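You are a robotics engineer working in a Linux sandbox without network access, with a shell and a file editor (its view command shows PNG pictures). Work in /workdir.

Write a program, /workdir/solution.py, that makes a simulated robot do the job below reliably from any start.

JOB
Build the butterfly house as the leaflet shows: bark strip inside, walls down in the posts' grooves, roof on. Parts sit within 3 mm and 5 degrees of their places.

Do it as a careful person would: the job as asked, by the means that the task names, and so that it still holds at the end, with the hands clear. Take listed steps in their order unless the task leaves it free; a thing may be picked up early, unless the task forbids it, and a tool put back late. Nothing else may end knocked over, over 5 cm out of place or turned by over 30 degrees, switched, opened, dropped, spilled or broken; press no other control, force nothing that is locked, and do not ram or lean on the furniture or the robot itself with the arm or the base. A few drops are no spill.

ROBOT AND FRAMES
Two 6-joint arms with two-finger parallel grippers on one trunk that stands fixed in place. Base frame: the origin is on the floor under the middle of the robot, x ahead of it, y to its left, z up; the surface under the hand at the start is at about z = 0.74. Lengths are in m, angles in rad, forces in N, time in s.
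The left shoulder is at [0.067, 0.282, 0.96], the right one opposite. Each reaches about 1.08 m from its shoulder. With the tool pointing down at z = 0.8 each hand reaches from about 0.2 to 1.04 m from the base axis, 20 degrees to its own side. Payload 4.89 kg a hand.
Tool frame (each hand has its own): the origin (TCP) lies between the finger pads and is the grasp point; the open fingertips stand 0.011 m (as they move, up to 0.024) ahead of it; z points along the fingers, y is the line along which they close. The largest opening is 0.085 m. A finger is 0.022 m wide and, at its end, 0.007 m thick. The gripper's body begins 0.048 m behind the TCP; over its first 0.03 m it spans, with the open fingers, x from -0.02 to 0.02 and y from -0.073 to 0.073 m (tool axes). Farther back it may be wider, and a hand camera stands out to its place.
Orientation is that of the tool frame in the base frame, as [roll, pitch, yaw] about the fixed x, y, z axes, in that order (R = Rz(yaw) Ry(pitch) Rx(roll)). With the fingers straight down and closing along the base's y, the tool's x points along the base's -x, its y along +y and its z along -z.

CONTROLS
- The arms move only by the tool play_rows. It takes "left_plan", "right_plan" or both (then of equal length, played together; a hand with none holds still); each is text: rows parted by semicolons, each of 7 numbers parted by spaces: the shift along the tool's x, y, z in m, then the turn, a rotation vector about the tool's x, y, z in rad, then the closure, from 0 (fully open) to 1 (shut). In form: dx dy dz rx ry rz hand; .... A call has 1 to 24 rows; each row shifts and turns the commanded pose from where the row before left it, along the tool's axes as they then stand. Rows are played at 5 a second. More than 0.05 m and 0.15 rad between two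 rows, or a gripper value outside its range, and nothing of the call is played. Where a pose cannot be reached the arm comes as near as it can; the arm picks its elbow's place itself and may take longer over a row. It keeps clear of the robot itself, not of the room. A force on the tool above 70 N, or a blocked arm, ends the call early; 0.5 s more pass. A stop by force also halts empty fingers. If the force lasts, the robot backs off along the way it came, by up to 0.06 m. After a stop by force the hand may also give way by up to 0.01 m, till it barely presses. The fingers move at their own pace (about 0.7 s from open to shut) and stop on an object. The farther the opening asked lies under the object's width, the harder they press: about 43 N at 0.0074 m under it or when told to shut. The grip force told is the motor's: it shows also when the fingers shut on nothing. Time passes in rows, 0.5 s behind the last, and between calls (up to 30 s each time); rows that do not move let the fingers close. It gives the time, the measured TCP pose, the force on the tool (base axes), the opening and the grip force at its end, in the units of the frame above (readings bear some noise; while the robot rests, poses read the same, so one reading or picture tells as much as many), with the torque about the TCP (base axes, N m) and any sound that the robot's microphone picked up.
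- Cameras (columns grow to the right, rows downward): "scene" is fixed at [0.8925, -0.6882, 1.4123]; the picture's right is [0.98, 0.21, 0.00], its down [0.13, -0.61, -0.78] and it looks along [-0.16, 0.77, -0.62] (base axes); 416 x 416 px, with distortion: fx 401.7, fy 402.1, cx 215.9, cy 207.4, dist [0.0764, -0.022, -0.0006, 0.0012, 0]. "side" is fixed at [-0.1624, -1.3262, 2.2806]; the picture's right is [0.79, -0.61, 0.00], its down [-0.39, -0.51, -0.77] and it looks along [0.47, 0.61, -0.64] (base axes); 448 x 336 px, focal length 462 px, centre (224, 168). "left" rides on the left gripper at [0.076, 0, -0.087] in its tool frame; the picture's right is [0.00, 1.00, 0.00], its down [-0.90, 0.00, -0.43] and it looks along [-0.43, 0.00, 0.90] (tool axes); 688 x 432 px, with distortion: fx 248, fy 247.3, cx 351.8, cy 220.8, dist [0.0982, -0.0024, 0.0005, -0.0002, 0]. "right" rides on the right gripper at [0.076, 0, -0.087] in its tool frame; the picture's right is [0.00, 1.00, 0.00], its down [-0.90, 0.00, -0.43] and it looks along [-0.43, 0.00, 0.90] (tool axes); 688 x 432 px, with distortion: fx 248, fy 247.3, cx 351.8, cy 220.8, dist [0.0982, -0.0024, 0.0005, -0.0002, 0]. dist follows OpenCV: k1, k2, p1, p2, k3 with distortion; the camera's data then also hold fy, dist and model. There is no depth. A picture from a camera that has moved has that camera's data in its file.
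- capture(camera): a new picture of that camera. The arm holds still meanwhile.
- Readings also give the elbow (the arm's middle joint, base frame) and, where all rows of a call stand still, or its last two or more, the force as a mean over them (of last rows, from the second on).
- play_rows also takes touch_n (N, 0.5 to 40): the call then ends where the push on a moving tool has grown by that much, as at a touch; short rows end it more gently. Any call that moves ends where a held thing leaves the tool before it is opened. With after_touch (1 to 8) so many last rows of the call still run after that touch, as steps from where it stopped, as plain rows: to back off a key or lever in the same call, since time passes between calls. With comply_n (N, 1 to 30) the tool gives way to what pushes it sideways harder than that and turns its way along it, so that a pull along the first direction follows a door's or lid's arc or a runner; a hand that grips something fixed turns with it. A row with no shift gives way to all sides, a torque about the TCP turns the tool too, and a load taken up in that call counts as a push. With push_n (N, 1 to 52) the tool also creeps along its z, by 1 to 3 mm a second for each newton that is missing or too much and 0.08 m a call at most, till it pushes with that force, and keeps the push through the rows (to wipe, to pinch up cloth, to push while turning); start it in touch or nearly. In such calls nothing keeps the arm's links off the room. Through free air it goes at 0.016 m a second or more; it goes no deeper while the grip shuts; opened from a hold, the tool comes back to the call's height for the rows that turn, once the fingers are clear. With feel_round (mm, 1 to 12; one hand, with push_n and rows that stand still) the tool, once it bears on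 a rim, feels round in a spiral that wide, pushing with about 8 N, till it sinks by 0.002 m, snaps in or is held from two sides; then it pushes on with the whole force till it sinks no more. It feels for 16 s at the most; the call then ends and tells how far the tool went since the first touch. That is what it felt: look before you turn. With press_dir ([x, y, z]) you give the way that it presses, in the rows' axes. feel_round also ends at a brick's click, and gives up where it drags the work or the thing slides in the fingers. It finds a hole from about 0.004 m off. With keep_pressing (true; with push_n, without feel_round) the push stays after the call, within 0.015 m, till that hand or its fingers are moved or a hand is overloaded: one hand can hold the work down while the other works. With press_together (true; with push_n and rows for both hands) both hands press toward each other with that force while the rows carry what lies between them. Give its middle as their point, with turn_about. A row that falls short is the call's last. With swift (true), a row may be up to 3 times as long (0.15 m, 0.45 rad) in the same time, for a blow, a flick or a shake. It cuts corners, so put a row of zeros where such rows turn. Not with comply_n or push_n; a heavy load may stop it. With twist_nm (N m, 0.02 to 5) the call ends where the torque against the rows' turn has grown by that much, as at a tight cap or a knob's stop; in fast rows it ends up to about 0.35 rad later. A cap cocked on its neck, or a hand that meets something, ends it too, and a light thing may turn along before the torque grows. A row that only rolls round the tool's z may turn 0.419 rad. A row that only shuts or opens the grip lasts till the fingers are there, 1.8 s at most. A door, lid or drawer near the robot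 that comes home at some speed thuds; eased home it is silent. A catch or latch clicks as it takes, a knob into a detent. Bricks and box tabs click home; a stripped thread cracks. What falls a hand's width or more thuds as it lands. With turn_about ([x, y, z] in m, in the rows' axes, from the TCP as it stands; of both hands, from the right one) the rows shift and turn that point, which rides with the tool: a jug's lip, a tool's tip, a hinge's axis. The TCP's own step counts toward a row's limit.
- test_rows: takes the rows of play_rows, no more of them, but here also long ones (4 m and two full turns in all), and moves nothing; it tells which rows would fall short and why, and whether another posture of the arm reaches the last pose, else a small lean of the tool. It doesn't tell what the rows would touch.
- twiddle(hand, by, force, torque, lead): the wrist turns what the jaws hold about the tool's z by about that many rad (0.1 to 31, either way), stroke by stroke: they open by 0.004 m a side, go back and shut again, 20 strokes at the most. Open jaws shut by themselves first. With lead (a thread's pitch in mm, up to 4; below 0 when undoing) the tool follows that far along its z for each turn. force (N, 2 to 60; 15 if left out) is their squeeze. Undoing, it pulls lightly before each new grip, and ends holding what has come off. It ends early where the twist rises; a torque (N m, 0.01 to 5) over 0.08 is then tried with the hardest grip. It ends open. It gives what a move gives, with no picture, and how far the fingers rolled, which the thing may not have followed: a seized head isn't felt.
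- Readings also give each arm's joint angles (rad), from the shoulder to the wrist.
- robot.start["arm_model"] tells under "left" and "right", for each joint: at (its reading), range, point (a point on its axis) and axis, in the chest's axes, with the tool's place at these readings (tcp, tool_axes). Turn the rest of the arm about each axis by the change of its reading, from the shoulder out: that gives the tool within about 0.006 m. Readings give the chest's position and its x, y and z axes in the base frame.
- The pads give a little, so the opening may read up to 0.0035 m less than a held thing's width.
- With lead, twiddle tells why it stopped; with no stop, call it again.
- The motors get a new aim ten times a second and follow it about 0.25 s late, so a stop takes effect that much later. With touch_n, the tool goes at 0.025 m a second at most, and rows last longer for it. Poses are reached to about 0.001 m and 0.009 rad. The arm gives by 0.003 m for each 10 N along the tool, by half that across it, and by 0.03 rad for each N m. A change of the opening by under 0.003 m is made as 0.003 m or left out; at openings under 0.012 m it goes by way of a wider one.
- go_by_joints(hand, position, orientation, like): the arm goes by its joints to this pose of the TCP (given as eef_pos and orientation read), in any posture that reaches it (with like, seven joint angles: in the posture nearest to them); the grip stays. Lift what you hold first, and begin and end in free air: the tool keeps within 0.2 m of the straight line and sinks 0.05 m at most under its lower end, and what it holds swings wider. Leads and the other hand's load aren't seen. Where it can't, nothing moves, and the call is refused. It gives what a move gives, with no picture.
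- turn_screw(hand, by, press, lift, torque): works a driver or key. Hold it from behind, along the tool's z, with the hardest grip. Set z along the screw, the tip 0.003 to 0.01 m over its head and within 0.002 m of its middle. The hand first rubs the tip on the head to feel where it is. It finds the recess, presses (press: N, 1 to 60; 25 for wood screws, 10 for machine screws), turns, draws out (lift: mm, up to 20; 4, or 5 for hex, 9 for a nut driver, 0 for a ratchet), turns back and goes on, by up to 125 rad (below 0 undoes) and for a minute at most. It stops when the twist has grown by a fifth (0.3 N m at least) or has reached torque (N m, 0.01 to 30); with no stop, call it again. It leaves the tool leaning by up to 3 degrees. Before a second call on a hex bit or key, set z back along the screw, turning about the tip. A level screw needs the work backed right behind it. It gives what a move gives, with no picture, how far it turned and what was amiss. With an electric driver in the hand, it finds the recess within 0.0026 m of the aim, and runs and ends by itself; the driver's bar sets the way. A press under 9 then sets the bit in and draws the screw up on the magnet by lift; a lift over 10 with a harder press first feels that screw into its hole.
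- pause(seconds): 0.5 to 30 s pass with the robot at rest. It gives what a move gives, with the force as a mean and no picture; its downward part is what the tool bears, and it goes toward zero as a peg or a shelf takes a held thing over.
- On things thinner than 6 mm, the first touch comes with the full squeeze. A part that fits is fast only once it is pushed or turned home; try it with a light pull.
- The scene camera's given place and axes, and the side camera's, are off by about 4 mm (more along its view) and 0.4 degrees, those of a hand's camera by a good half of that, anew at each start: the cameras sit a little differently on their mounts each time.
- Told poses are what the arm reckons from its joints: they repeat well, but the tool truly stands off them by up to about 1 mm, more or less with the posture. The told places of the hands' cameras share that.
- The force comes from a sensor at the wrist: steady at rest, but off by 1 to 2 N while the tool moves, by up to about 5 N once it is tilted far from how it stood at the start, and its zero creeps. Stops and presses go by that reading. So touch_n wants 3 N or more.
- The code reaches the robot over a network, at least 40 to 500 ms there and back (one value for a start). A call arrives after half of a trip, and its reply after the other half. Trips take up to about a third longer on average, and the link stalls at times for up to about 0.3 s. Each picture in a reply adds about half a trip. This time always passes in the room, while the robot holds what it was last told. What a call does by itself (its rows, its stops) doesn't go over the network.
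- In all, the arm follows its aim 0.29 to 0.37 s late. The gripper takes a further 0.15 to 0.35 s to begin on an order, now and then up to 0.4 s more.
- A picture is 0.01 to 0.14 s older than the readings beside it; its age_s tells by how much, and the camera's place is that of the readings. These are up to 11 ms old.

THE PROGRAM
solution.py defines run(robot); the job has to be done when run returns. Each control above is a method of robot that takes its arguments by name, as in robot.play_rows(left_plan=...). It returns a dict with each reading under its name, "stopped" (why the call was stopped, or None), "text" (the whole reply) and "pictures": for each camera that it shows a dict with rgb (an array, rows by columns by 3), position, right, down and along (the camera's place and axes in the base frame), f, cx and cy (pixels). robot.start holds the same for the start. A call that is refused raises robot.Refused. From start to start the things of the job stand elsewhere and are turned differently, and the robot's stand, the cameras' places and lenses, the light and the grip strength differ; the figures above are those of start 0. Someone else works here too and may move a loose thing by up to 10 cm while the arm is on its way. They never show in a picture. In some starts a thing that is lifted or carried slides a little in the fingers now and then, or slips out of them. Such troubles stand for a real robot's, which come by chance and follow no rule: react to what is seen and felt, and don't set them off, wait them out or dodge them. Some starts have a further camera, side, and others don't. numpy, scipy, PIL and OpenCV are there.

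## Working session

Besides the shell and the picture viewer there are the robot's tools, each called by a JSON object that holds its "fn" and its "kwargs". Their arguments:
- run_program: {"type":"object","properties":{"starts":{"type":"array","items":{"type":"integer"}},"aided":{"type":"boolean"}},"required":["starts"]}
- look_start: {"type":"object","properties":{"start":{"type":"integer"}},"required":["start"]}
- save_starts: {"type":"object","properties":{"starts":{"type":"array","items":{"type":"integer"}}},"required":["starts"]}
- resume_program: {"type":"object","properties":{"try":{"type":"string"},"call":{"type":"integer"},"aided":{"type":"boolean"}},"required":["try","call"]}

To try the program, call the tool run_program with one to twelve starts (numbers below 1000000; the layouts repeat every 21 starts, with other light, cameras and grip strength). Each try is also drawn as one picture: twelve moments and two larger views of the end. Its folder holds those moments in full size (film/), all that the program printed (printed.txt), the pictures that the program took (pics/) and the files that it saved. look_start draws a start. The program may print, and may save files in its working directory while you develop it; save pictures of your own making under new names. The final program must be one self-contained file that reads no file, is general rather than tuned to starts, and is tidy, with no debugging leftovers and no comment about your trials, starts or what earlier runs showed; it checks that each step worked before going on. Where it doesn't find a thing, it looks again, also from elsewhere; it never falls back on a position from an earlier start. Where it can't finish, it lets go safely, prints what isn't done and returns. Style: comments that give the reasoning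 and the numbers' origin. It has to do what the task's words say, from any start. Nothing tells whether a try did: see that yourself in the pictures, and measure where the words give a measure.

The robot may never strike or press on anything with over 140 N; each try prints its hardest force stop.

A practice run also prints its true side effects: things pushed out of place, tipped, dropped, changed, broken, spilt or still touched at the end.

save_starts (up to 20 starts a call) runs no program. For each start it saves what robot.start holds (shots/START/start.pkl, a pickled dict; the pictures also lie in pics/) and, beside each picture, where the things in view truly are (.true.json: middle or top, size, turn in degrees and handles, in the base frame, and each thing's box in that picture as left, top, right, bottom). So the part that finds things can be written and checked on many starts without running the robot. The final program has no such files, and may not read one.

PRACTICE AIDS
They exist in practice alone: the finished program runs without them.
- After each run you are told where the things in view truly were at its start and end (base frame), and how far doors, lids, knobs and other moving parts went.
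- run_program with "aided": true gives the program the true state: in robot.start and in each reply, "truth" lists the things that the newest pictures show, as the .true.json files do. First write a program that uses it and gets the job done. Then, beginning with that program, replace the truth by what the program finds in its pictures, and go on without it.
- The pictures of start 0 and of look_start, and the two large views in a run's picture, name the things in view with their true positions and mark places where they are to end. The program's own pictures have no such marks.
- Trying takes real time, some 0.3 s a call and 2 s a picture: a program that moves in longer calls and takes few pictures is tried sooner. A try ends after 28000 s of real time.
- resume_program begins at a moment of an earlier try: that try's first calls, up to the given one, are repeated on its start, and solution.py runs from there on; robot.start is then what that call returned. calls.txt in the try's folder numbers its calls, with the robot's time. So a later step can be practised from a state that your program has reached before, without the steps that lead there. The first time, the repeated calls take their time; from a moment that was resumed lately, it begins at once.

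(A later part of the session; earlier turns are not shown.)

```bash
cd /workdir && cat src/a_head.py src/b_parts.py src/c_kin.py
```

```text
"""Build the butterfly house with two arms and their hand cameras.

The order is the leaflet's: the bark strip into the floor board's slot, four posts with
their grooves facing each other, the blue wall, the two green ones, the yellow one, the roof.

Every part is handled in the same way. It is found by its colour in several pictures and
located to a fraction of a millimetre by fitting its edges. A planner chooses the arm and
the slant of the grip that reach both the part and its seat without touching anything.
Over the seat one more picture shows both the seat and how the part lies in the fingers.
The fits are tighter than the arm is exact, so a part goes in tilted, one corner first.

Poses are 4 x 4 matrices in the base frame; lengths are in m and angles in rad.
"""
import functools
import itertools

import cv2
import numpy as np
from scipy.spatial import Delaunay
from scipy.spatial.transform import Rotation

MM = 0.001
DEG = np.pi / 180
UP = np.array([0.0, 0.0, 1.0])
TABLE_Z = 0.74


class Trouble(Exception):
    """A step did not work; the text says what was seen or felt."""


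# ----------------------------------------------------------------------------- geometry

def shift(x=0.0, y=0.0, z=0.0):
    pose = np.eye(4)
    pose[:3, 3] = x, y, z
    return pose


def turn(x=0.0, y=0.0, z=0.0):
    """The pose that turns by this rotation vector."""
    pose = np.eye(4)
    pose[:3, :3] = Rotation.from_rotvec([x, y, z]).as_matrix()
    return pose


def twist(six):
    return shift(*six[:3]) @ turn(*six[3:])


def untwist(pose):
    return np.r_[pose[:3, 3], Rotation.from_matrix(pose[:3, :3]).as_rotvec()]


def inv(pose):
    return np.linalg.inv(pose)


def apply(pose, points):
    return points @ pose[:3, :3].T + pose[:3, 3]


def unit(vectors):
    return vectors / np.maximum(np.linalg.norm(vectors, axis=-1, keepdims=True), 1e-12)


def between(a, b, step, turn_step=0.12):
    """Poses along the straight way from a (left out) to b."""
    way = b[:3, 3] - a[:3, 3]
    spin = untwist(inv(a) @ b)[3:]
    n = int(max(1, np.ceil(np.linalg.norm(way) / step), np.ceil(np.linalg.norm(spin) / turn_step)))
    return [shift(*way * i / n) @ a @ turn(*spin * i / n) for i in range(1, n + 1)]


class Boxes:
    """A set of boxes: the poses of their middles and their half sizes."""

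    def __init__(self, poses, halves):
        self.poses = np.reshape(poses, (-1, 4, 4))
        self.halves = np.reshape(halves, (-1, 3))

    @staticmethod
    def spanning(*spans):
        """Boxes from (x0, x1, y0, y1, z0, z1) in mm."""
        spans = np.reshape(spans, (-1, 3, 2)) * MM
        return Boxes([shift(*s.mean(1)) for s in spans], np.ptp(spans, axis=2) / 2)

    @staticmethod
    def joined(sets):
        sets = [Boxes([], []), *sets]
        return Boxes(np.concatenate([s.poses for s in sets]),
                     np.concatenate([s.halves for s in sets]))

    def at(self, poses):
        """These boxes carried to one pose, or to each of several."""
        poses = np.reshape(poses, (-1, 1, 4, 4))
        return Boxes(poses @ self.poses, np.tile(self.halves, (len(poses), 1)))

    def bounds(self):
        """Lower and upper corners of each box's upright bounding box."""
        reach = np.einsum('nij,nj->ni', np.abs(self.poses[:, :3, :3]), self.halves)
        return self.poses[:, :3, 3] - reach, self.poses[:, :3, 3] + reach

    def gap(self, other, far=0.03):
        """The least distance to the other boxes (by separating axes), at most far."""
        (low, high), (other_low, other_high) = self.bounds(), other.bounds()
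        apart = np.maximum(low[:, None] - other_high, other_low - high[:, None]).max(2)
        i, j = np.nonzero(apart < far)
        if not len(i):
            return far
        a, b = self.poses[i, :3, :3].swapaxes(1, 2), other.poses[j, :3, :3].swapaxes(1, 2)
        crossed = np.cross(a[:, :, None], b[:, None]).reshape(-1, 9, 3)
        axes = unit(np.concatenate([a, b, crossed + 1e-6 * a[:, :1]], 1))
        offset = other.poses[j, :3, 3] - self.poses[i, :3, 3]
        gaps = (np.abs(axes @ offset[..., None]) - np.abs(axes @ a.swapaxes(1, 2)) @ self.halves[i, :, None]
                - np.abs(axes @ b.swapaxes(1, 2)) @ other.halves[j, :, None])
        return min(far, gaps.max(1).min())

    def reach(self, eye, points, grow=0.0):
        """For each point: what share of the way from the eye to it is free of the grown boxes."""
        free = np.full(len(points), np.inf)
        for pose, half in zip(inv(self.poses), self.halves + grow):
            start = apply(pose, eye)
            free = np.minimum(free, first_hit(start, apply(pose, points) - start, half))
        return free

    def hide(self, eye, points, grow=0.0):
        return self.reach(eye, points, grow) < 1


def first_hit(start, ray, half):
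    """After how many of its lengths a ray enters the box of these half sizes; inf if never."""
    ray = np.where(np.abs(ray) < 1e-9, 1e-9, ray)
    a, b = np.moveaxis((-half - start) / ray, -1, 0), np.moveaxis((half - start) / ray, -1, 0)
    enter, leave = np.maximum.reduce(np.minimum(a, b)), np.minimum.reduce(np.maximum(a, b))
    return np.where((0 < enter) & (enter < leave), enter, np.inf)

# ----------------------------------------------------------------------------- the kit

def rectangle(width, depth, x=0, y=0):
    return [(x + i * width / 2, y + j * depth / 2) for i, j in ((-1, -1), (1, -1), (1, 1), (-1, 1))]


def prism(outline, bottom, top):
    """The edges of an upright prism (outline anticlockwise, mm): ends, and both faces' normals."""
    corners = np.c_[outline, np.zeros(len(outline))] * MM
    ahead = np.roll(corners, -1, 0)
    sides = unit(np.cross(ahead - corners, UP))
    low, high = bottom * MM * UP, top * MM * UP
    edges = []
    for a, b, side, before in zip(corners, ahead, sides, np.roll(sides, 1, 0)):
        edges += [(a + high, b + high, UP, side), (a + low, b + low, -UP, side),
                  (a + low, a + high, before, side)]
    return edges


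def rim(outline, height):
    """The edges of a hole's mouth in a top face."""
    return [(a, b, UP, UP) for a, b, _, _ in prism(outline, 0, height)[::3]]


class Kind:
    """The shape of one kind of part. Its frame has z up and the origin under its middle.

    The first of its solids is its body. holds are the ways to grip it, each as (turn about z in
    degrees, width between the pads, height of the TCP, cost); peg is the size of its foot.
    """

    def __init__(self, solids, edges, symmetry, holds=(), peg=None):
        self.solids = Boxes.spanning(*solids)
        self.turns = [turn(z=2 * np.pi * k / symmetry) for k in range(symmetry)]
        self.body, self.half = self.solids.poses[0], self.solids.halves[0]
        self.upside_down = self.body @ turn(y=np.pi) @ inv(self.body)
        self.holds, self.peg = holds, peg
        # Short edges get the denser samples: they alone fix a slim part along its length.
        # None lies right at an end, where other edges meet it.
        samples = []
        for a, b, one, other in edges:
            length = np.linalg.norm(b - a)
            count = round(2.2 * np.sqrt(length / MM))
            for s in np.linspace(1.2 * MM, length - 1.2 * MM, count):
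                samples.append((a + (b - a) * s / length, (b - a) / count, one, other))
        self.points, self.steps, self.face_a, self.face_b = np.swapaxes(samples, 0, 1)
        self.crisp = np.abs((self.face_a * self.face_b).sum(1) - 0.5) > 0.49  # square edges and rims


# All sizes are in mm, measured on the kit. Holes and slots are 15 deep and leave about 0.3 a
# side; the grooves, in a post's +x and +y faces, are 7.2 wide for walls of 6.
CORNER = 45 * MM
POST_OUTLINE = [(-12, -12), (12, -12), (12, -3.6), (5, -3.6), (5, 3.6), (12, 3.6),
                (12, 12), (3.6, 12), (3.6, 5), (-3.6, 5), (-3.6, 12), (-12, 12)]
BARK_RIDGES = [(-14, -7), (14, -7), (20, -5.7), (20, 5.7), (14, 7), (-14, 7), (-20, 5.7), (-20, -5.7)]
BOARD = Kind([(-75, 75, -75, 75, 0, 20)],
             prism(rectangle(150, 150), 0, 20) + rim(rectangle(33.6, 10), 20)
             + [edge for x, y in rectangle(90, 90) for edge in rim(rectangle(15.6, 15.6, x, y), 20)], 2)
POST_HOLDER = Kind([(-140, 140, -35, 35, 0, 30)], prism(rectangle(280, 70), 0, 30), 2)
WALL_HOLDER = Kind([(-115, 115, -75, 75, 0, 30)], prism(rectangle(230, 150), 0, 30), 2)
# The pads reach 24 mm beyond the TCP, so each grip covers the top 20 to 30 mm of its part.
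BARK = Kind([(-20, 20, -6, 6, 15, 105), (-16.5, 16.5, -4.7, 4.7, 0, 15)],
            prism(BARK_RIDGES, 20, 102)[2::3] + prism(rectangle(40, 11.6), 15, 105)[::3]
            + prism(rectangle(33, 9.4), 0, 15)[1::3], 2,
            [(0, 12, 98, 0), (180, 12, 98, 0), (90, 40, 96, 1.5), (270, 40, 96, 1.5)], peg=(33, 9.4))
POST = Kind([(-12, 12, -12, 12, 15, 135), (-7.5, 7.5, -7.5, 7.5, 0, 15)], prism(POST_OUTLINE, 15, 135), 1,
            [(about, 24, 127, 0) for about in range(0, 360, 90)], peg=(15, 15))
# A wall that faces the arm from far off can only be reached by its two ends.
WALL = Kind([(-39.5, 39.5, -3, 3, 0, 119)], prism(rectangle(79, 6), 0, 119), 2,
            [(0, 6, 118, 0), (180, 6, 118, 0), (90, 79, 111, 6), (270, 79, 111, 6)])
# The roof: eaves, plug, two steps that enclose the pyramid, and the round knob.
ROOF = Kind([(-72, 72, -72, 72, 12, 18), (-41, 41, -41, 41, 0, 12), (-50, 50, -50, 50, 18, 33),
             (-28, 28, -28, 28, 33, 45), (-11, 11, -11, 11, 45, 77)], prism(rectangle(144, 144), 12, 18), 4,
            [(about, 23.7, 80, 0) for about in range(0, 360, 15)])
LEAFLET = Kind([(-210, 210, 0, 8, 0, 300)], prism(rectangle(420, 8, 0, 4), 0, 300), 1)
LEAFLET_REST = shift(z=5 * MM) @ turn(x=-30 * DEG)
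# What tells apart the poses of a part that have the same outline, by the part's colour. Each
# mark is a point, a point near it that looks different, and the way from which both are seen.
MARKS = {
    'orange': [((x, 0, 20), (x, 15, 20), UP) for x in (-12, 12)],  # the board's slot
    'white': [((8.5, 0, 135), (0, 0, 135), UP), ((0, 8.5, 135), (0, 0, 135), UP)]  # a post's grooves
    + [((12, 0, z), (12, aside, z), (1, 0, 0)) for z, aside in ((45, 8), (105, -8))]
    + [((0, 12, z), (aside, 12, z), (0, 1, 0)) for z, aside in ((45, 8), (105, -8))]
    + [((7.5 * x, 7.5 * y, 7), (7.5 * x, 7.5 * y, -9), (x, y, 0))  # and its peg
       for x, y in ((1, 0), (0, 1), (-1, 0), (0, -1))],
    'brown': [((x * 19, y * 5, 6), (x * 10, y * 5, 6), (0, y, 0)) for x, y in rectangle(2, 2)],  # shoulders
    'green': [((x * 14, y * 3, 87), (0, y * 3, 87), (0, y, 0)) for x, y in rectangle(2, 2)],  # slots' ends
    'yellow': [((x * 9.5, y * 3, 40), (x * 31, y * 3, 40), (0, y, 0)) for x, y in rectangle(2, 2)],  # wings
    'red': [((0, 0, 77), (x * 50, y * 50, 26), UP) for x, y in rectangle(2, 2)],  # the knob
}
POSTS_IN_HOLDER = [shift(x * MM, 0, 15 * MM) for x in (-115, -60, -5, 50)]
WALL_REST = shift(z=8 * MM)  # in a slot of their holder
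QUARTER_TURNS = [turn(z=k * np.pi / 2) for k in range(4)]
# Seats in the board's frame. Turned like this, a post's grooves face both its neighbours.
BARK_SEATS = [shift(z=5 * MM)]
POST_SEATS = [spin @ shift(-CORNER, -CORNER, 5 * MM) for spin in QUARTER_TURNS]
ALONG_SLOT = [spin @ shift(0, -CORNER, 20 * MM) for spin in QUARTER_TURNS[0::2]]
ACROSS_SLOT = [spin @ shift(0, -CORNER, 20 * MM) for spin in QUARTER_TURNS[1::2]]
ROOF_SEATS = [shift(z=128 * MM)]  # the eaves lie on the posts, 140 over the table


class Part:
    """One thing on the table. While it stands in a base (a holder or the board) it goes with it.

    place is its pose, taken in the frame of its base if it has one; None if it isn't known.
    """

    def __init__(self, name, kind, colour, seats=(), place=None, base=None):
        self.name, self.kind, self.colour, self.seats = name, kind, colour, seats
        self.place, self.base = place, base
        self.taken_from, self.setbacks = None, 0

    @property
    def pose(self):
        if self.base is None:
            return self.place
        return None if self.base.pose is None else self.base.pose @ self.place

    @pose.setter
    def pose(self, pose):
        if pose is None:
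            self.base = None
        self.place = pose if self.base is None else inv(self.base.pose) @ pose

    def at(self, pose):
        """Put it there, in the mind."""
        self.pose = pose
        return self

    def stand_in(self, base):
        pose, self.base = self.pose, base
        self.pose = pose

    def ghost(self, pose):
        return Part(self.name, self.kind, self.colour, place=pose)

    def middle(self):
        return (self.pose @ self.kind.body)[:3, 3]

    def boxes(self):
        return self.kind.solids.at(self.pose)


# ----------------------------------------------------------------------------- the arm's shape

# Lengths of the links, from robot.start["arm_model"].
UPPER_ARM, FOREARM, WRIST_OUT, WRIST_AHEAD, WRIST_TO_TCP = 0.425, 0.392, 0.134, 0.1, 0.242
STRETCH = 0.808   # shoulder to wrist at the most: nearer to the full 0.817 the elbow is too slow
ROLL = 2.95       # the last joint ends at 3.05
HAND_DOWN = turn(y=np.pi)
CAMERA = np.array([0.076, 0, -0.087])  # in the tool frame
OPEN = 0.085      # the jaws' widest opening


def fingertip(opening):
    """How far the fingertips stand ahead of the TCP: they swing forward as they close."""
    return np.interp(opening, [0.015, 0.04, 0.065, 0.085], [0.024, 0.0215, 0.017, 0.011])


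@functools.lru_cache
def hand_boxes(opening):
    """Fingers, their linkages, body, wrist, camera and the box opposite it, in the tool frame."""
    inner, tip = opening / MM / 2, fingertip(opening) / MM
    spans = [(-20, 20, -73, 73, -100, -48), (-40, 40, -40, 40, -290, -78),
             (36, 98, -20, 20, -125, -82), (-58, -30, -20, 20, -122, -83)]
    for side in (1, -1):
        spans += [(-11, 11, side * inner, side * (inner + 13), tip - 40, tip),
                  (-16, 16, side * inner, side * (inner + 33), tip - 75, tip - 37)]
    return Boxes.spanning(*spans)


class Linkage:
    """Kinematics of one arm, with its elbow up and the tool pointing more or less down.

    A posture is (pan, wrist's radius, wrist's height, pitch, sideways lean, roll). The wrist's
    reach is a disc in radius and height, so every blend of two good postures is good too.
    """

    def __init__(self, shoulder):
        self.shoulder = np.asarray(shoulder, float)
        self.sideways = -np.sign(shoulder[1]) * WRIST_OUT

    @staticmethod
    def _plane(pan):
        zero = np.zeros_like(pan)
        return np.stack([np.cos(pan), np.sin(pan), zero], -1), np.stack([-np.sin(pan), np.cos(pan), zero], -1)

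    def postures(self, poses):
        poses = np.reshape(poses, (-1, 4, 4))
        x, z = poses[:, :3, 0], poses[:, :3, 2]
        centre = poses[:, :3, 3] - WRIST_TO_TCP * z - self.shoulder
        distance = np.maximum(np.hypot(centre[:, 0], centre[:, 1]), WRIST_OUT)
        pan = np.arctan2(centre[:, 1], centre[:, 0]) - np.arcsin(self.sideways / distance)
        out, left = self._plane(pan)
        ahead = unit(np.cross(z, left))
        wrist = centre - WRIST_AHEAD * ahead
        return np.stack([pan, (wrist * out).sum(1), wrist[:, 2], np.arctan2(ahead[:, 2], (ahead * out).sum(1)),
                         np.arcsin((z * left).sum(1)),
                         np.arctan2((x * np.cross(ahead, z)).sum(1), -(x * ahead).sum(1))], 1)

    def _joints(self, postures):
        pan, radius, height, pitch = postures.T[:4]
        out, left = self._plane(pan)
        wrist = self.shoulder + radius[:, None] * out + height[:, None] * UP
        ahead = np.cos(pitch)[:, None] * out + np.sin(pitch)[:, None] * UP
        return out, left, wrist, ahead

    def poses(self, postures):
        postures = np.reshape(postures, (-1, 6))
        _, left, wrist, ahead = self._joints(postures)
        lean, roll = postures[:, 4:5], postures[:, 5:6]
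        z = np.cos(lean) * np.cross(left, ahead) + np.sin(lean) * left
        x = np.sin(roll) * np.cross(ahead, z) - np.cos(roll) * ahead
        tcp = wrist + self.sideways * left + WRIST_AHEAD * ahead + WRIST_TO_TCP * z
        return self._frames(x, np.cross(z, x), z, tcp)

    @staticmethod
    def _frames(x, y, z, origin):
        frames = np.tile(np.eye(4), (len(x), 1, 1))
        frames[:, :3] = np.stack([x, y, z, origin], -1)
        return frames

    def spare(self, poses):
        """How much reach is left at the worst of these neighbouring poses; below 0: none."""
        postures = self.postures(poses)
        roll = postures[:, 5]
        if np.abs(roll).max() > ROLL or np.ptp(roll) > np.pi or np.abs(postures[:, 3:5]).max() > 65 * DEG:
            return -1.0
        return STRETCH - np.hypot(postures[:, 1], postures[:, 2]).max()

    def boxes(self, poses):
        """The wrist's housings and the forearm at these tool poses."""
        postures = self.postures(poses)
        out, left, wrist, ahead = self._joints(postures)
        stretch = np.clip(np.hypot(postures[:, 1], postures[:, 2]), 0.1, UPPER_ARM + FOREARM)
        slope = np.arctan2(postures[:, 2], postures[:, 1]) - np.arccos(
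            np.clip((stretch ** 2 + FOREARM ** 2 - UPPER_ARM ** 2) / (2 * stretch * FOREARM), -1, 1))
        along = np.cos(slope)[:, None] * out + np.sin(slope)[:, None] * UP
        housing = self._frames(ahead, left, np.cross(ahead, left), wrist + self.sideways * left + 0.04 * ahead)
        forearm = self._frames(along, left, np.cross(along, left),
                               wrist + self.sideways / 4 * left - 0.17 * along)
        return Boxes(np.r_[housing, forearm], np.repeat([(0.1, 0.055, 0.055), (0.22, 0.085, 0.055)], len(out), 0))
```

```bash
cd /workdir && cat src/d_plan.py
```

```text
# ----------------------------------------------------------------------------- planning

TABLE = Boxes([shift(1.0, 0.0, TABLE_Z - 0.1)], [(0.6, 1.5, 0.1)])
MARGIN = 4 * MM      # least gap between the robot and a thing that it isn't to touch
SLACK = 10 * MM      # the jaws are this much wider than a part while they pass over it
STAND_OFF = 65 * MM  # a part is looked at from this far back along the fingers
DETOUR_COST = 12     # dearer plans give way to those that grip the part more than once
MEETING = (0.78, 0.0, 1.02)  # where the hands pass a part: over the table and all that is on it
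RUN_UP = 0.13        # from this far back the second hand comes straight in


class Entry:
    """The way into a seat: the part leans so that one corner of its lower end goes in first.

    side gives the signs of that corner's x and y. Poses are the part's, in the seat's frame.
    """

    # For each kind: the size of its lower end (mm), its tilts (degrees), the seat's depth and the
    # height over the seat's mouth for the last look (mm). A peg tilts as far as its play allows
    # at a depth of 4 mm; a wall's tilt lifts one end by 9 mm.
    WAYS = {BARK: (BARK.peg, (7, 9.5), 15, 30), POST: (POST.peg, (8, 8), 15, 30),
            WALL: ((79, 0), (6.5, 0), 120, 16), ROOF: ((0, 0), (0, 0), 12, 16)}

    def __init__(self, kind, side):
        size, tilt, depth, hover = map(np.array, self.WAYS[kind])
        self.size, self.tilt, self.depth, self.hover = size * MM, tilt * DEG, depth * MM, hover * MM
        self.side = np.array(side, float)
        self.corner = np.r_[self.side * self.size / 2, 0]

    def pose(self, height, out=0.0, lean=1.0):
        """The corner this high over the mouth and this far outward of its own place."""
        tilt = lean * self.side * self.tilt
        return (shift(*self.corner + np.r_[self.side * out, self.depth + height])
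                @ turn(-tilt[1], tilt[0]) @ shift(*-self.corner))


def entries(kind):
    """The ways in, each with a cost. A post pushes the loose board a little on its way in;
    along the board's diagonal that doesn't turn it, and pulling is steadier than shoving."""
    if kind is POST:
        sides = {(-1, -1): 0, (1, 1): 0.3, (1, -1): 1, (-1, 1): 1}
    elif kind is BARK:
        sides = dict.fromkeys(rectangle(2, 2), 0)
    elif kind is WALL:
        sides = {(1, 0): 0, (-1, 0): 0}
    else:
        sides = {(0, 0): 0}
    return [(Entry(kind, side), cost) for side, cost in sides.items()]


class Grip:
    """The tool's pose in a part's frame, and the part's width between the pads."""

    def __init__(self, pose, width, cost=0.0, on_top=True):
        self.pose, self.width, self.cost, self.on_top = pose, width, cost, on_top
        self.opening = min(width + SLACK, OPEN)
        # Fingers on a wall's ends would meet the posts; it is let go this high and slides home.
        self.early = 30 * MM if width > 0.07 else 0.0


def top_grips(kind):
    """Grips on a part's top end. The pads lie flat on two faces and the hand may slant about
    the line between them, which lengthens the reach by up to 0.16 m. A slant of about 15
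    degrees with the camera underneath gives the best view of the part's lower end."""
    for (about, width, height, cost), slant in itertools.product(kind.holds, range(-50, 51, 5)):
        pose = shift(z=height * MM) @ turn(z=about * DEG) @ turn(y=-slant * DEG) @ HAND_DOWN
        yield Grip(pose, width * MM, cost + ((slant - 15) / 30) ** 2 + (slant < 0))


def side_grips(kind):
    """Grips anywhere on a part's body and from any side, for one that lies or is to be passed on.

    The fingertips go in to several depths. The less of the pads bears, the more they slant and
    the farther off the middle they are, the dearer the grip.
    """
    pad = np.mgrid[-10:11:2, 0:1, -24.5:0:1].reshape(3, -1).T * MM  # one point for each 2 square mm
    narrow = [axis for axis in range(3) if 2 * kind.half[axis] < OPEN - MARGIN]
    for axis, sign, angle in itertools.product(narrow, (1, -1), np.arange(0, 360, 15) * DEG):
        y, width = sign * np.eye(3)[axis], 2 * kind.half[axis]
        z = np.roll([0, np.cos(angle), np.sin(angle)], axis)
        axes = np.column_stack([np.cross(y, z), y, z])
        across = kind.half @ np.abs(axes[:, 0])
        for aside in np.arange(-4, 5) * 14 * MM:
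            if abs(aside) > max(across - 10 * MM, 0):
                continue
            entry = first_hit(axes @ [aside, 0, -1], z, kind.half) - 1
            most = 25
            for depth in np.array([2, 3.3, 4.6, 7, 10.5, 15, 21]) * MM + entry:
                area = 2 * (np.abs((pad + [aside, 0, depth]) @ axes.T) < kind.half).all(1).sum()
                if area > most:
                    most, pose = area, shift(*axes @ [aside, 0, depth - fingertip(width)])
                    pose[:3, :3] = axes
                    cost = 150 / area + abs(np.sin(2 * angle)) + (aside / 0.05) ** 2
                    yield Grip(kind.body @ pose, width, cost, on_top=False)


def draw_height(part, things):
    """How far a part has to rise to be clear of all that it touches."""
    boxes = part.boxes()
    tops = [thing.boxes().bounds()[1][:, 2].max() for thing in things
            if thing is not part and thing.kind is not LEAFLET and boxes.gap(thing.boxes()) < 1 * MM]
    return max(tops, default=TABLE_Z) - boxes.bounds()[0][:, 2].min() + 8 * MM


class Planner:
    """Checks an arm's poses against its reach, the things on the table and any more boxes.

    The tins are not among the things: they stand at the back, beyond the reach of the hands.
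    """

    def __init__(self, linkage, things, *more):
        self.linkage = linkage
        self.room = Boxes.joined([TABLE, *more] + [thing.boxes() for thing in things])
        tops = [thing.boxes().bounds()[1][:, 2].max() for thing in things if thing.kind is not LEAFLET]
        self.ceiling = max([TABLE_Z + 0.15, *tops]) + 0.02

    def gap(self, poses, opening, load=None):
        moving = Boxes.joined([hand_boxes(opening)] + ([load] if load else []))
        return Boxes.joined([moving.at(poses), self.linkage.boxes(poses)]).gap(self.room)

    def route(self, start, goal, opening, load=None):
        """Poses from start to goal: up, over the top of everything, and down. None if blocked."""
        ends = self.linkage.postures([start, goal])
        moving = Boxes.joined([hand_boxes(opening)] + ([load] if load else []))
        # An end may itself be nearer to something than MARGIN; no way can mend that.
        needed = min(MARGIN, self.gap([start, goal], opening, load) - 1 * MM)
        spacing = [0.015, 0.012, 0.012, 0.04, 0.04, 0.06]
        for extra in np.arange(0, 0.19, 0.03):
            tops = ends.copy()
            for top, pose in zip(tops, (start, goal)):
                top[2] += max(0, self.ceiling + extra - moving.at(pose).bounds()[0][:, 2].min())
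                top[1] = min(top[1], np.sqrt(STRETCH ** 2 - top[2] ** 2))
            rise, over, fall = (self.linkage.poses(np.linspace(a, b, 2 + int(np.abs((b - a) / spacing).max())))
                                for a, b in zip([ends[0], *tops], [*tops, ends[1]]))
            poses = np.r_[rise[1:], over[1:], fall[1:]]
            if (moving.at(over).bounds()[0][:, 2].min() > self.ceiling - 0.005
                    and self.gap(poses, opening, load) >= needed):
                return poses
        return None

    def cost(self, poses, opening):
        """Less reach to spare and narrower gaps cost more; inf if it can't be done."""
        spare = self.linkage.spare(poses)
        if spare < 0:
            return np.inf
        gap = self.gap(poses, opening)
        if gap < MARGIN:
            return np.inf
        return max(0, 1 - spare / 0.02) + max(0, 1 - gap / 0.012)

    def pick_cost(self, pose, grip, draw=10 * MM):
        """Of taking a part from this pose, or of setting it down there. Once shut, the
        fingertips may be within half a millimetre of what it lies on."""
        swing = fingertip(grip.width) - fingertip(grip.opening)
        tool = pose @ grip.pose @ shift(z=swing + 0.5 * MM - MARGIN)
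        return self._leave_cost(tool, grip, shift(z=draw) @ tool)

    def _leave_cost(self, tool, grip, *more):
        """Of the way between a part and the stand-off, where the jaws open wide for the camera."""
        back = tool @ shift(z=-STAND_OFF)
        cost = self.cost([tool, tool @ shift(z=-STAND_OFF / 2), back, *more], grip.opening)
        return cost if np.isinf(cost) or self.gap([back], OPEN) > MARGIN else np.inf

    def seat_cost(self, kind, seat, grip, ways):
        """The cheapest (cost, turn, entry) for this grip, over the part's equal turns and the ways in."""
        best = (np.inf, None, None)
        for spin in kind.turns:
            cost = self._leave_cost(seat @ spin @ shift(z=grip.early) @ grip.pose, grip)
            for entry, extra in ways:
                if cost + extra < best[0]:
                    way = [entry.pose(entry.hover), entry.pose(-4 * MM), entry.pose(-8 * MM, lean=0)]
                    total = cost + extra + self.cost(seat @ spin @ way @ grip.pose, grip.width)
                    if total < best[0]:
                        best = (total, spin, entry)
        return best

    def views(self, point):
        """Tool poses from which the camera sees this point from about 0.25 m."""
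        for heading, slant, roll, back in itertools.product(range(0, 360, 45), (10, 35), (0, 180), (0.13, 0.2)):
            pose = (shift(*point) @ turn(z=heading * DEG) @ turn(y=-slant * DEG)
                    @ shift(z=back) @ turn(z=roll * DEG) @ HAND_DOWN)
            if self.linkage.spare(pose) > 0 and self.gap([pose], OPEN) > 0.02:
                yield pose


def free_spots(things):
    """Places on the table well clear of all things. They lie among them, so not off the table."""
    corners = np.concatenate([apply(t.pose, t.kind.points)[:, :2] for t in things])
    spots = np.mgrid[0.5:1.0:0.02, -0.4:0.4:0.02].reshape(2, -1).T
    spots = spots[Delaunay(corners).find_simplex(spots) >= 0]
    boxes = Boxes.joined([t.boxes() for t in things])
    pillar = Boxes.spanning((-1, 1, -1, 1, 0, 200))
    room = np.array([pillar.at(shift(x, y, TABLE_Z)).gap(boxes, 0.09) for x, y in spots])
    chosen = []
    for i in np.argsort(np.linalg.norm(spots - (0.7, 0), axis=1) - 4 * room):
        if room[i] > 0.035 and all(np.linalg.norm(spots[i] - other) > 0.06 for other in chosen):
            chosen.append(spots[i])
    return chosen[:6]


class Plan:
    """An arm's grip on a part, and where it takes the part: by an entry into a seat (given in the
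    board's frame), to a spot on the table, or to a spot in the air where the plan then takes over.
    With a drag, the shut fingers only press on the part and move by that much."""

    def __init__(self, cost=np.inf, arm=None, grip=None, seat=None, entry=None, spot=None, then=None, drag=None):
        self.cost, self.arm, self.grip = cost, arm, grip
        self.seat, self.entry, self.spot, self.then, self.drag = seat, entry, spot, then, drag


def by_cost(plans):
    return sorted((plan for plan in plans if np.isfinite(plan.cost)), key=lambda plan: plan.cost)


class Errand:
    """Finds ways to bring one part from where it is, on the table or in a hand, into one seat."""

    def __init__(self, arms, part, seat, board, things):
        self.part, self.seat, self.board = part, seat, board
        self.things = [thing for thing in things if thing is not part]
        self.planners = {arm: Planner(arm.linkage, self.things) for arm in arms}
        self.boxes = Boxes.joined([thing.boxes() for thing in self.things])
        self.draw = draw_height(part, things)
        # After a setback the costs are shaken up, so that the same way isn't tried over and over.
        random = np.random.default_rng(part.setbacks)
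        self.whim = lambda: min(part.setbacks, 2) * random.random()
        self.ways = [(entry, cost + self.whim()) for entry, cost in entries(part.kind)]

    def from_spot(self, spot):
        return Errand(self.planners, self.part.ghost(spot), self.seat, self.board, self.things)

    def starts(self, grips, worthwhile=lambda cost: True):
        """The grips that can be had on the part, as plans that lead nowhere yet."""
        holders = [arm for arm in self.planners if arm.part is self.part]
        for arm in holders:
            yield Plan(0.0, arm, arm.grip)
        for grip in [] if holders else by_cost(grips):
            for arm, planner in self.planners.items():
                if worthwhile(grip.cost) and (self.part.pose @ grip.pose)[2, 2] < -0.4:
                    cost = grip.cost + self.whim() + planner.pick_cost(self.part.pose, grip, self.draw)
                    if np.isfinite(cost):
                        yield Plan(cost, arm, grip)

    def seated(self, start):
        cost, spin, entry = self.planners[start.arm].seat_cost(
            self.part.kind, self.board.pose @ self.seat, start.grip, self.ways)
        return Plan() if entry is None else Plan(start.cost + cost, start.arm, start.grip, self.seat @ spin, entry)

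    def direct(self):
        best = Plan()
        for start in self.starts(top_grips(self.part.kind), lambda cost: cost < best.cost):
            if start.grip.on_top and start.cost < best.cost:
                best = min(best, self.seated(start), key=lambda plan: plan.cost)
        return best

    def staged(self):
        """Stand the part on the table, where another grip or the other arm can carry on."""
        kind, best = self.part.kind, Plan()
        starts = by_cost(self.starts(top_grips(kind)))[:40]
        for (x, y), yaw in itertools.product(free_spots(self.things), np.arange(0, 360 / len(kind.turns), 30)):
            spot = shift(x, y, TABLE_Z) @ turn(z=yaw * DEG)
            if kind.solids.at(spot).gap(self.boxes) < 0.015:
                continue
            first = Plan()
            for start, spin in itertools.product(starts, kind.turns):
                if start.cost < min(first.cost, best.cost):
                    cost = start.cost + self.planners[start.arm].pick_cost(spot @ spin, start.grip)
                    if cost < first.cost:
                        first = Plan(cost, start.arm, start.grip, spot=spot @ spin)
            if first.cost < best.cost:
                first.cost += self.from_spot(spot).direct().cost
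                best = min(best, first, key=lambda plan: plan.cost)
        return best

    def meeting(self, one, other):
        """A pose of the part in which both these plans' hands can hold it, or None.

        The hands come down from left and right, some 90 degrees apart.
        """
        left, right = sorted((one, other), key=lambda plan: -plan.arm.linkage.shoulder[1])
        tools = np.array([left.grip.pose, right.grip.pose])
        if not -0.6 < tools[0, :3, 2] @ tools[1, :3, 2] < 0.35:
            return None
        hands = [Boxes.joined([hand_boxes(plan.grip.opening).at([tool, tool @ shift(z=-STAND_OFF / 2)]),
                               hand_boxes(OPEN).at(tool @ shift(z=-STAND_OFF))])
                 for plan, tool in zip((left, right), tools)]
        if hands[0].gap(hands[1]) < 3 * MARGIN:
            return None
        y, z = unit(tools[1, :3, 2] - tools[0, :3, 2]), -unit(tools[:, :3, 2].sum(0))
        frame = shift(*tools[:, :3, 3].mean(0))
        frame[:3, :3] = np.column_stack([np.cross(y, z), y, z])
        for about, slant in itertools.product((0, 25, -25), (10, 30)):
            pose = shift(*MEETING) @ turn(z=about * DEG) @ turn(y=-slant * DEG) @ inv(frame)
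            if all(self.planners[plan.arm].cost([pose @ tool, pose @ tool @ shift(z=-RUN_UP)], OPEN) == 0
                   for plan, tool in zip((left, right), tools)):
                return pose
        return None

    def passed(self, start, takers):
        """The cheapest plan in which start's hand passes the part to one of these, sorted by cost."""
        for then in takers:
            spot = None if then.arm is start.arm else self.meeting(start, then)
            if spot is not None:
                return Plan(start.cost + then.cost + 3, start.arm, start.grip, spot=spot, then=then)
        return Plan()

    def handed_over(self):
        """Pass the part to the other hand; if need be, back again too."""
        kind, sides = self.part.kind, list(side_grips(self.part.kind))
        starts = by_cost(self.starts([*top_grips(kind), *sides]))
        takers = by_cost(self.seated(Plan(grip.cost, arm, grip))
                         for arm in self.planners for grip in top_grips(kind)) if starts else []
        best = self.cheapest(starts, takers)
        if best.cost > DETOUR_COST:
            middles = by_cost(self.passed(Plan(grip.cost, arm, grip), takers)
                              for arm in self.planners for grip in by_cost(sides)[:150])
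            best = min(best, self.cheapest(starts, middles), key=lambda plan: plan.cost)
        return best

    def cheapest(self, starts, takers):
        best = Plan()
        for start in starts:
            options = [then for then in takers if start.cost + then.cost + 3 < best.cost]
            best = min(best, self.passed(start, options), key=lambda plan: plan.cost)
        return best

    def best(self):
        """A wall can't stand on its tapered edge, and the roof's knob has room for one hand only."""
        plans = [self.direct()]
        if plans[0].cost > DETOUR_COST and self.part.kind is not WALL:
            plans.append(self.staged())
        if min(plan.cost for plan in plans) > DETOUR_COST and self.part.kind is not ROOF:
            plans.append(self.handed_over())
        return min(plans, key=lambda plan: plan.cost)

    def slides(self, contact):
        """Where the part gets to when this point of it is drawn along: (cost, the way, its pose).

        It turns like a trailer if the point is off its middle. A free and near place is cheap.
        """
        kind = self.part.kind
        least = min(self.part.boxes().gap(self.boxes), 3 * MM) - 1 * MM
        for heading in np.arange(0, 360, 20) * DEG:
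            step, pose = 0.01 * np.array([np.cos(heading), np.sin(heading), 0]), self.part.pose
            for n in range(15):
                here = contact + n * step
                lever = (here - (pose @ kind.body)[:3, 3]) * [1, 1, 0]
                swing = np.cross(lever, step)[2] / (lever @ lever + 0.56 * kind.half @ kind.half)
                pose = shift(*here + step) @ turn(z=swing) @ shift(*-here) @ pose
                gap, (x, y, _) = kind.solids.at(pose).gap(self.boxes, 0.04), (pose @ kind.body)[:3, 3]
                if gap < least:
                    break
                astray = max(0, x - 0.88, 0.72 - x) + max(0, abs(y) - 0.45)
                if n % 2:
                    yield 10 * astray - gap / 0.04 + 0.02 * n + 0.3 * self.whim(), (n + 1) * step, pose

    def presses(self, contact):
        """Plans that set the lower edge of the shut fingertips on this point."""
        for (arm, planner), heading, slant, roll in itertools.product(
                self.planners.items(), range(0, 360, 30), range(5, 56, 10), (1, -1)):
            tool = (shift(*contact) @ turn(z=heading * DEG) @ turn(y=-slant * DEG) @ turn(z=(1 - roll) * 90 * DEG)
                    @ HAND_DOWN @ shift(-roll * 11 * MM, 0, -fingertip(0)))
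            grip = Grip(inv(self.part.pose) @ tool, 0.0, slant / 60)
            yield Plan(grip.cost + planner.pick_cost(self.part.pose, grip), arm, grip)

    def dragged(self):
        """Draw a lying part that no grip gets at to where one does, or at least to a better place."""
        body, half = self.part.pose @ self.part.kind.body, self.part.kind.half
        up = np.abs(body[2, :3]).argmax()
        along = np.argmax(half * (np.arange(3) != up))
        options = []
        for end in (0, 0.7, -0.7):
            contact = body[:3, 3] + np.sign(body[2, up]) * half[up] * body[:3, up] + end * half[along] * body[:3, along]
            presses = by_cost(self.presses(contact))
            options += [(cost + 0.3 * abs(end), way, spot, presses) for cost, way, spot in self.slides(contact) if presses]
        plans, sides = [], list(side_grips(self.part.kind))
        for _, way, spot, presses in sorted(options, key=lambda option: option[0]):
            for press in presses:
                tool = self.part.pose @ press.grip.pose
                planner, end = self.planners[press.arm], shift(*way) @ tool
                if planner.cost(between(tool, end, 0.015), 0) + planner.pick_cost(end, Grip(np.eye(4), 0)) < np.inf:
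                    plans.append(Plan(press.cost, press.arm, press.grip, spot=spot, drag=way))
                    if any(self.from_spot(spot).starts(sides)):
                        return plans[-1]
                    break
            if len(plans) > 20:
                break
        return plans[0] if plans else Plan()
```

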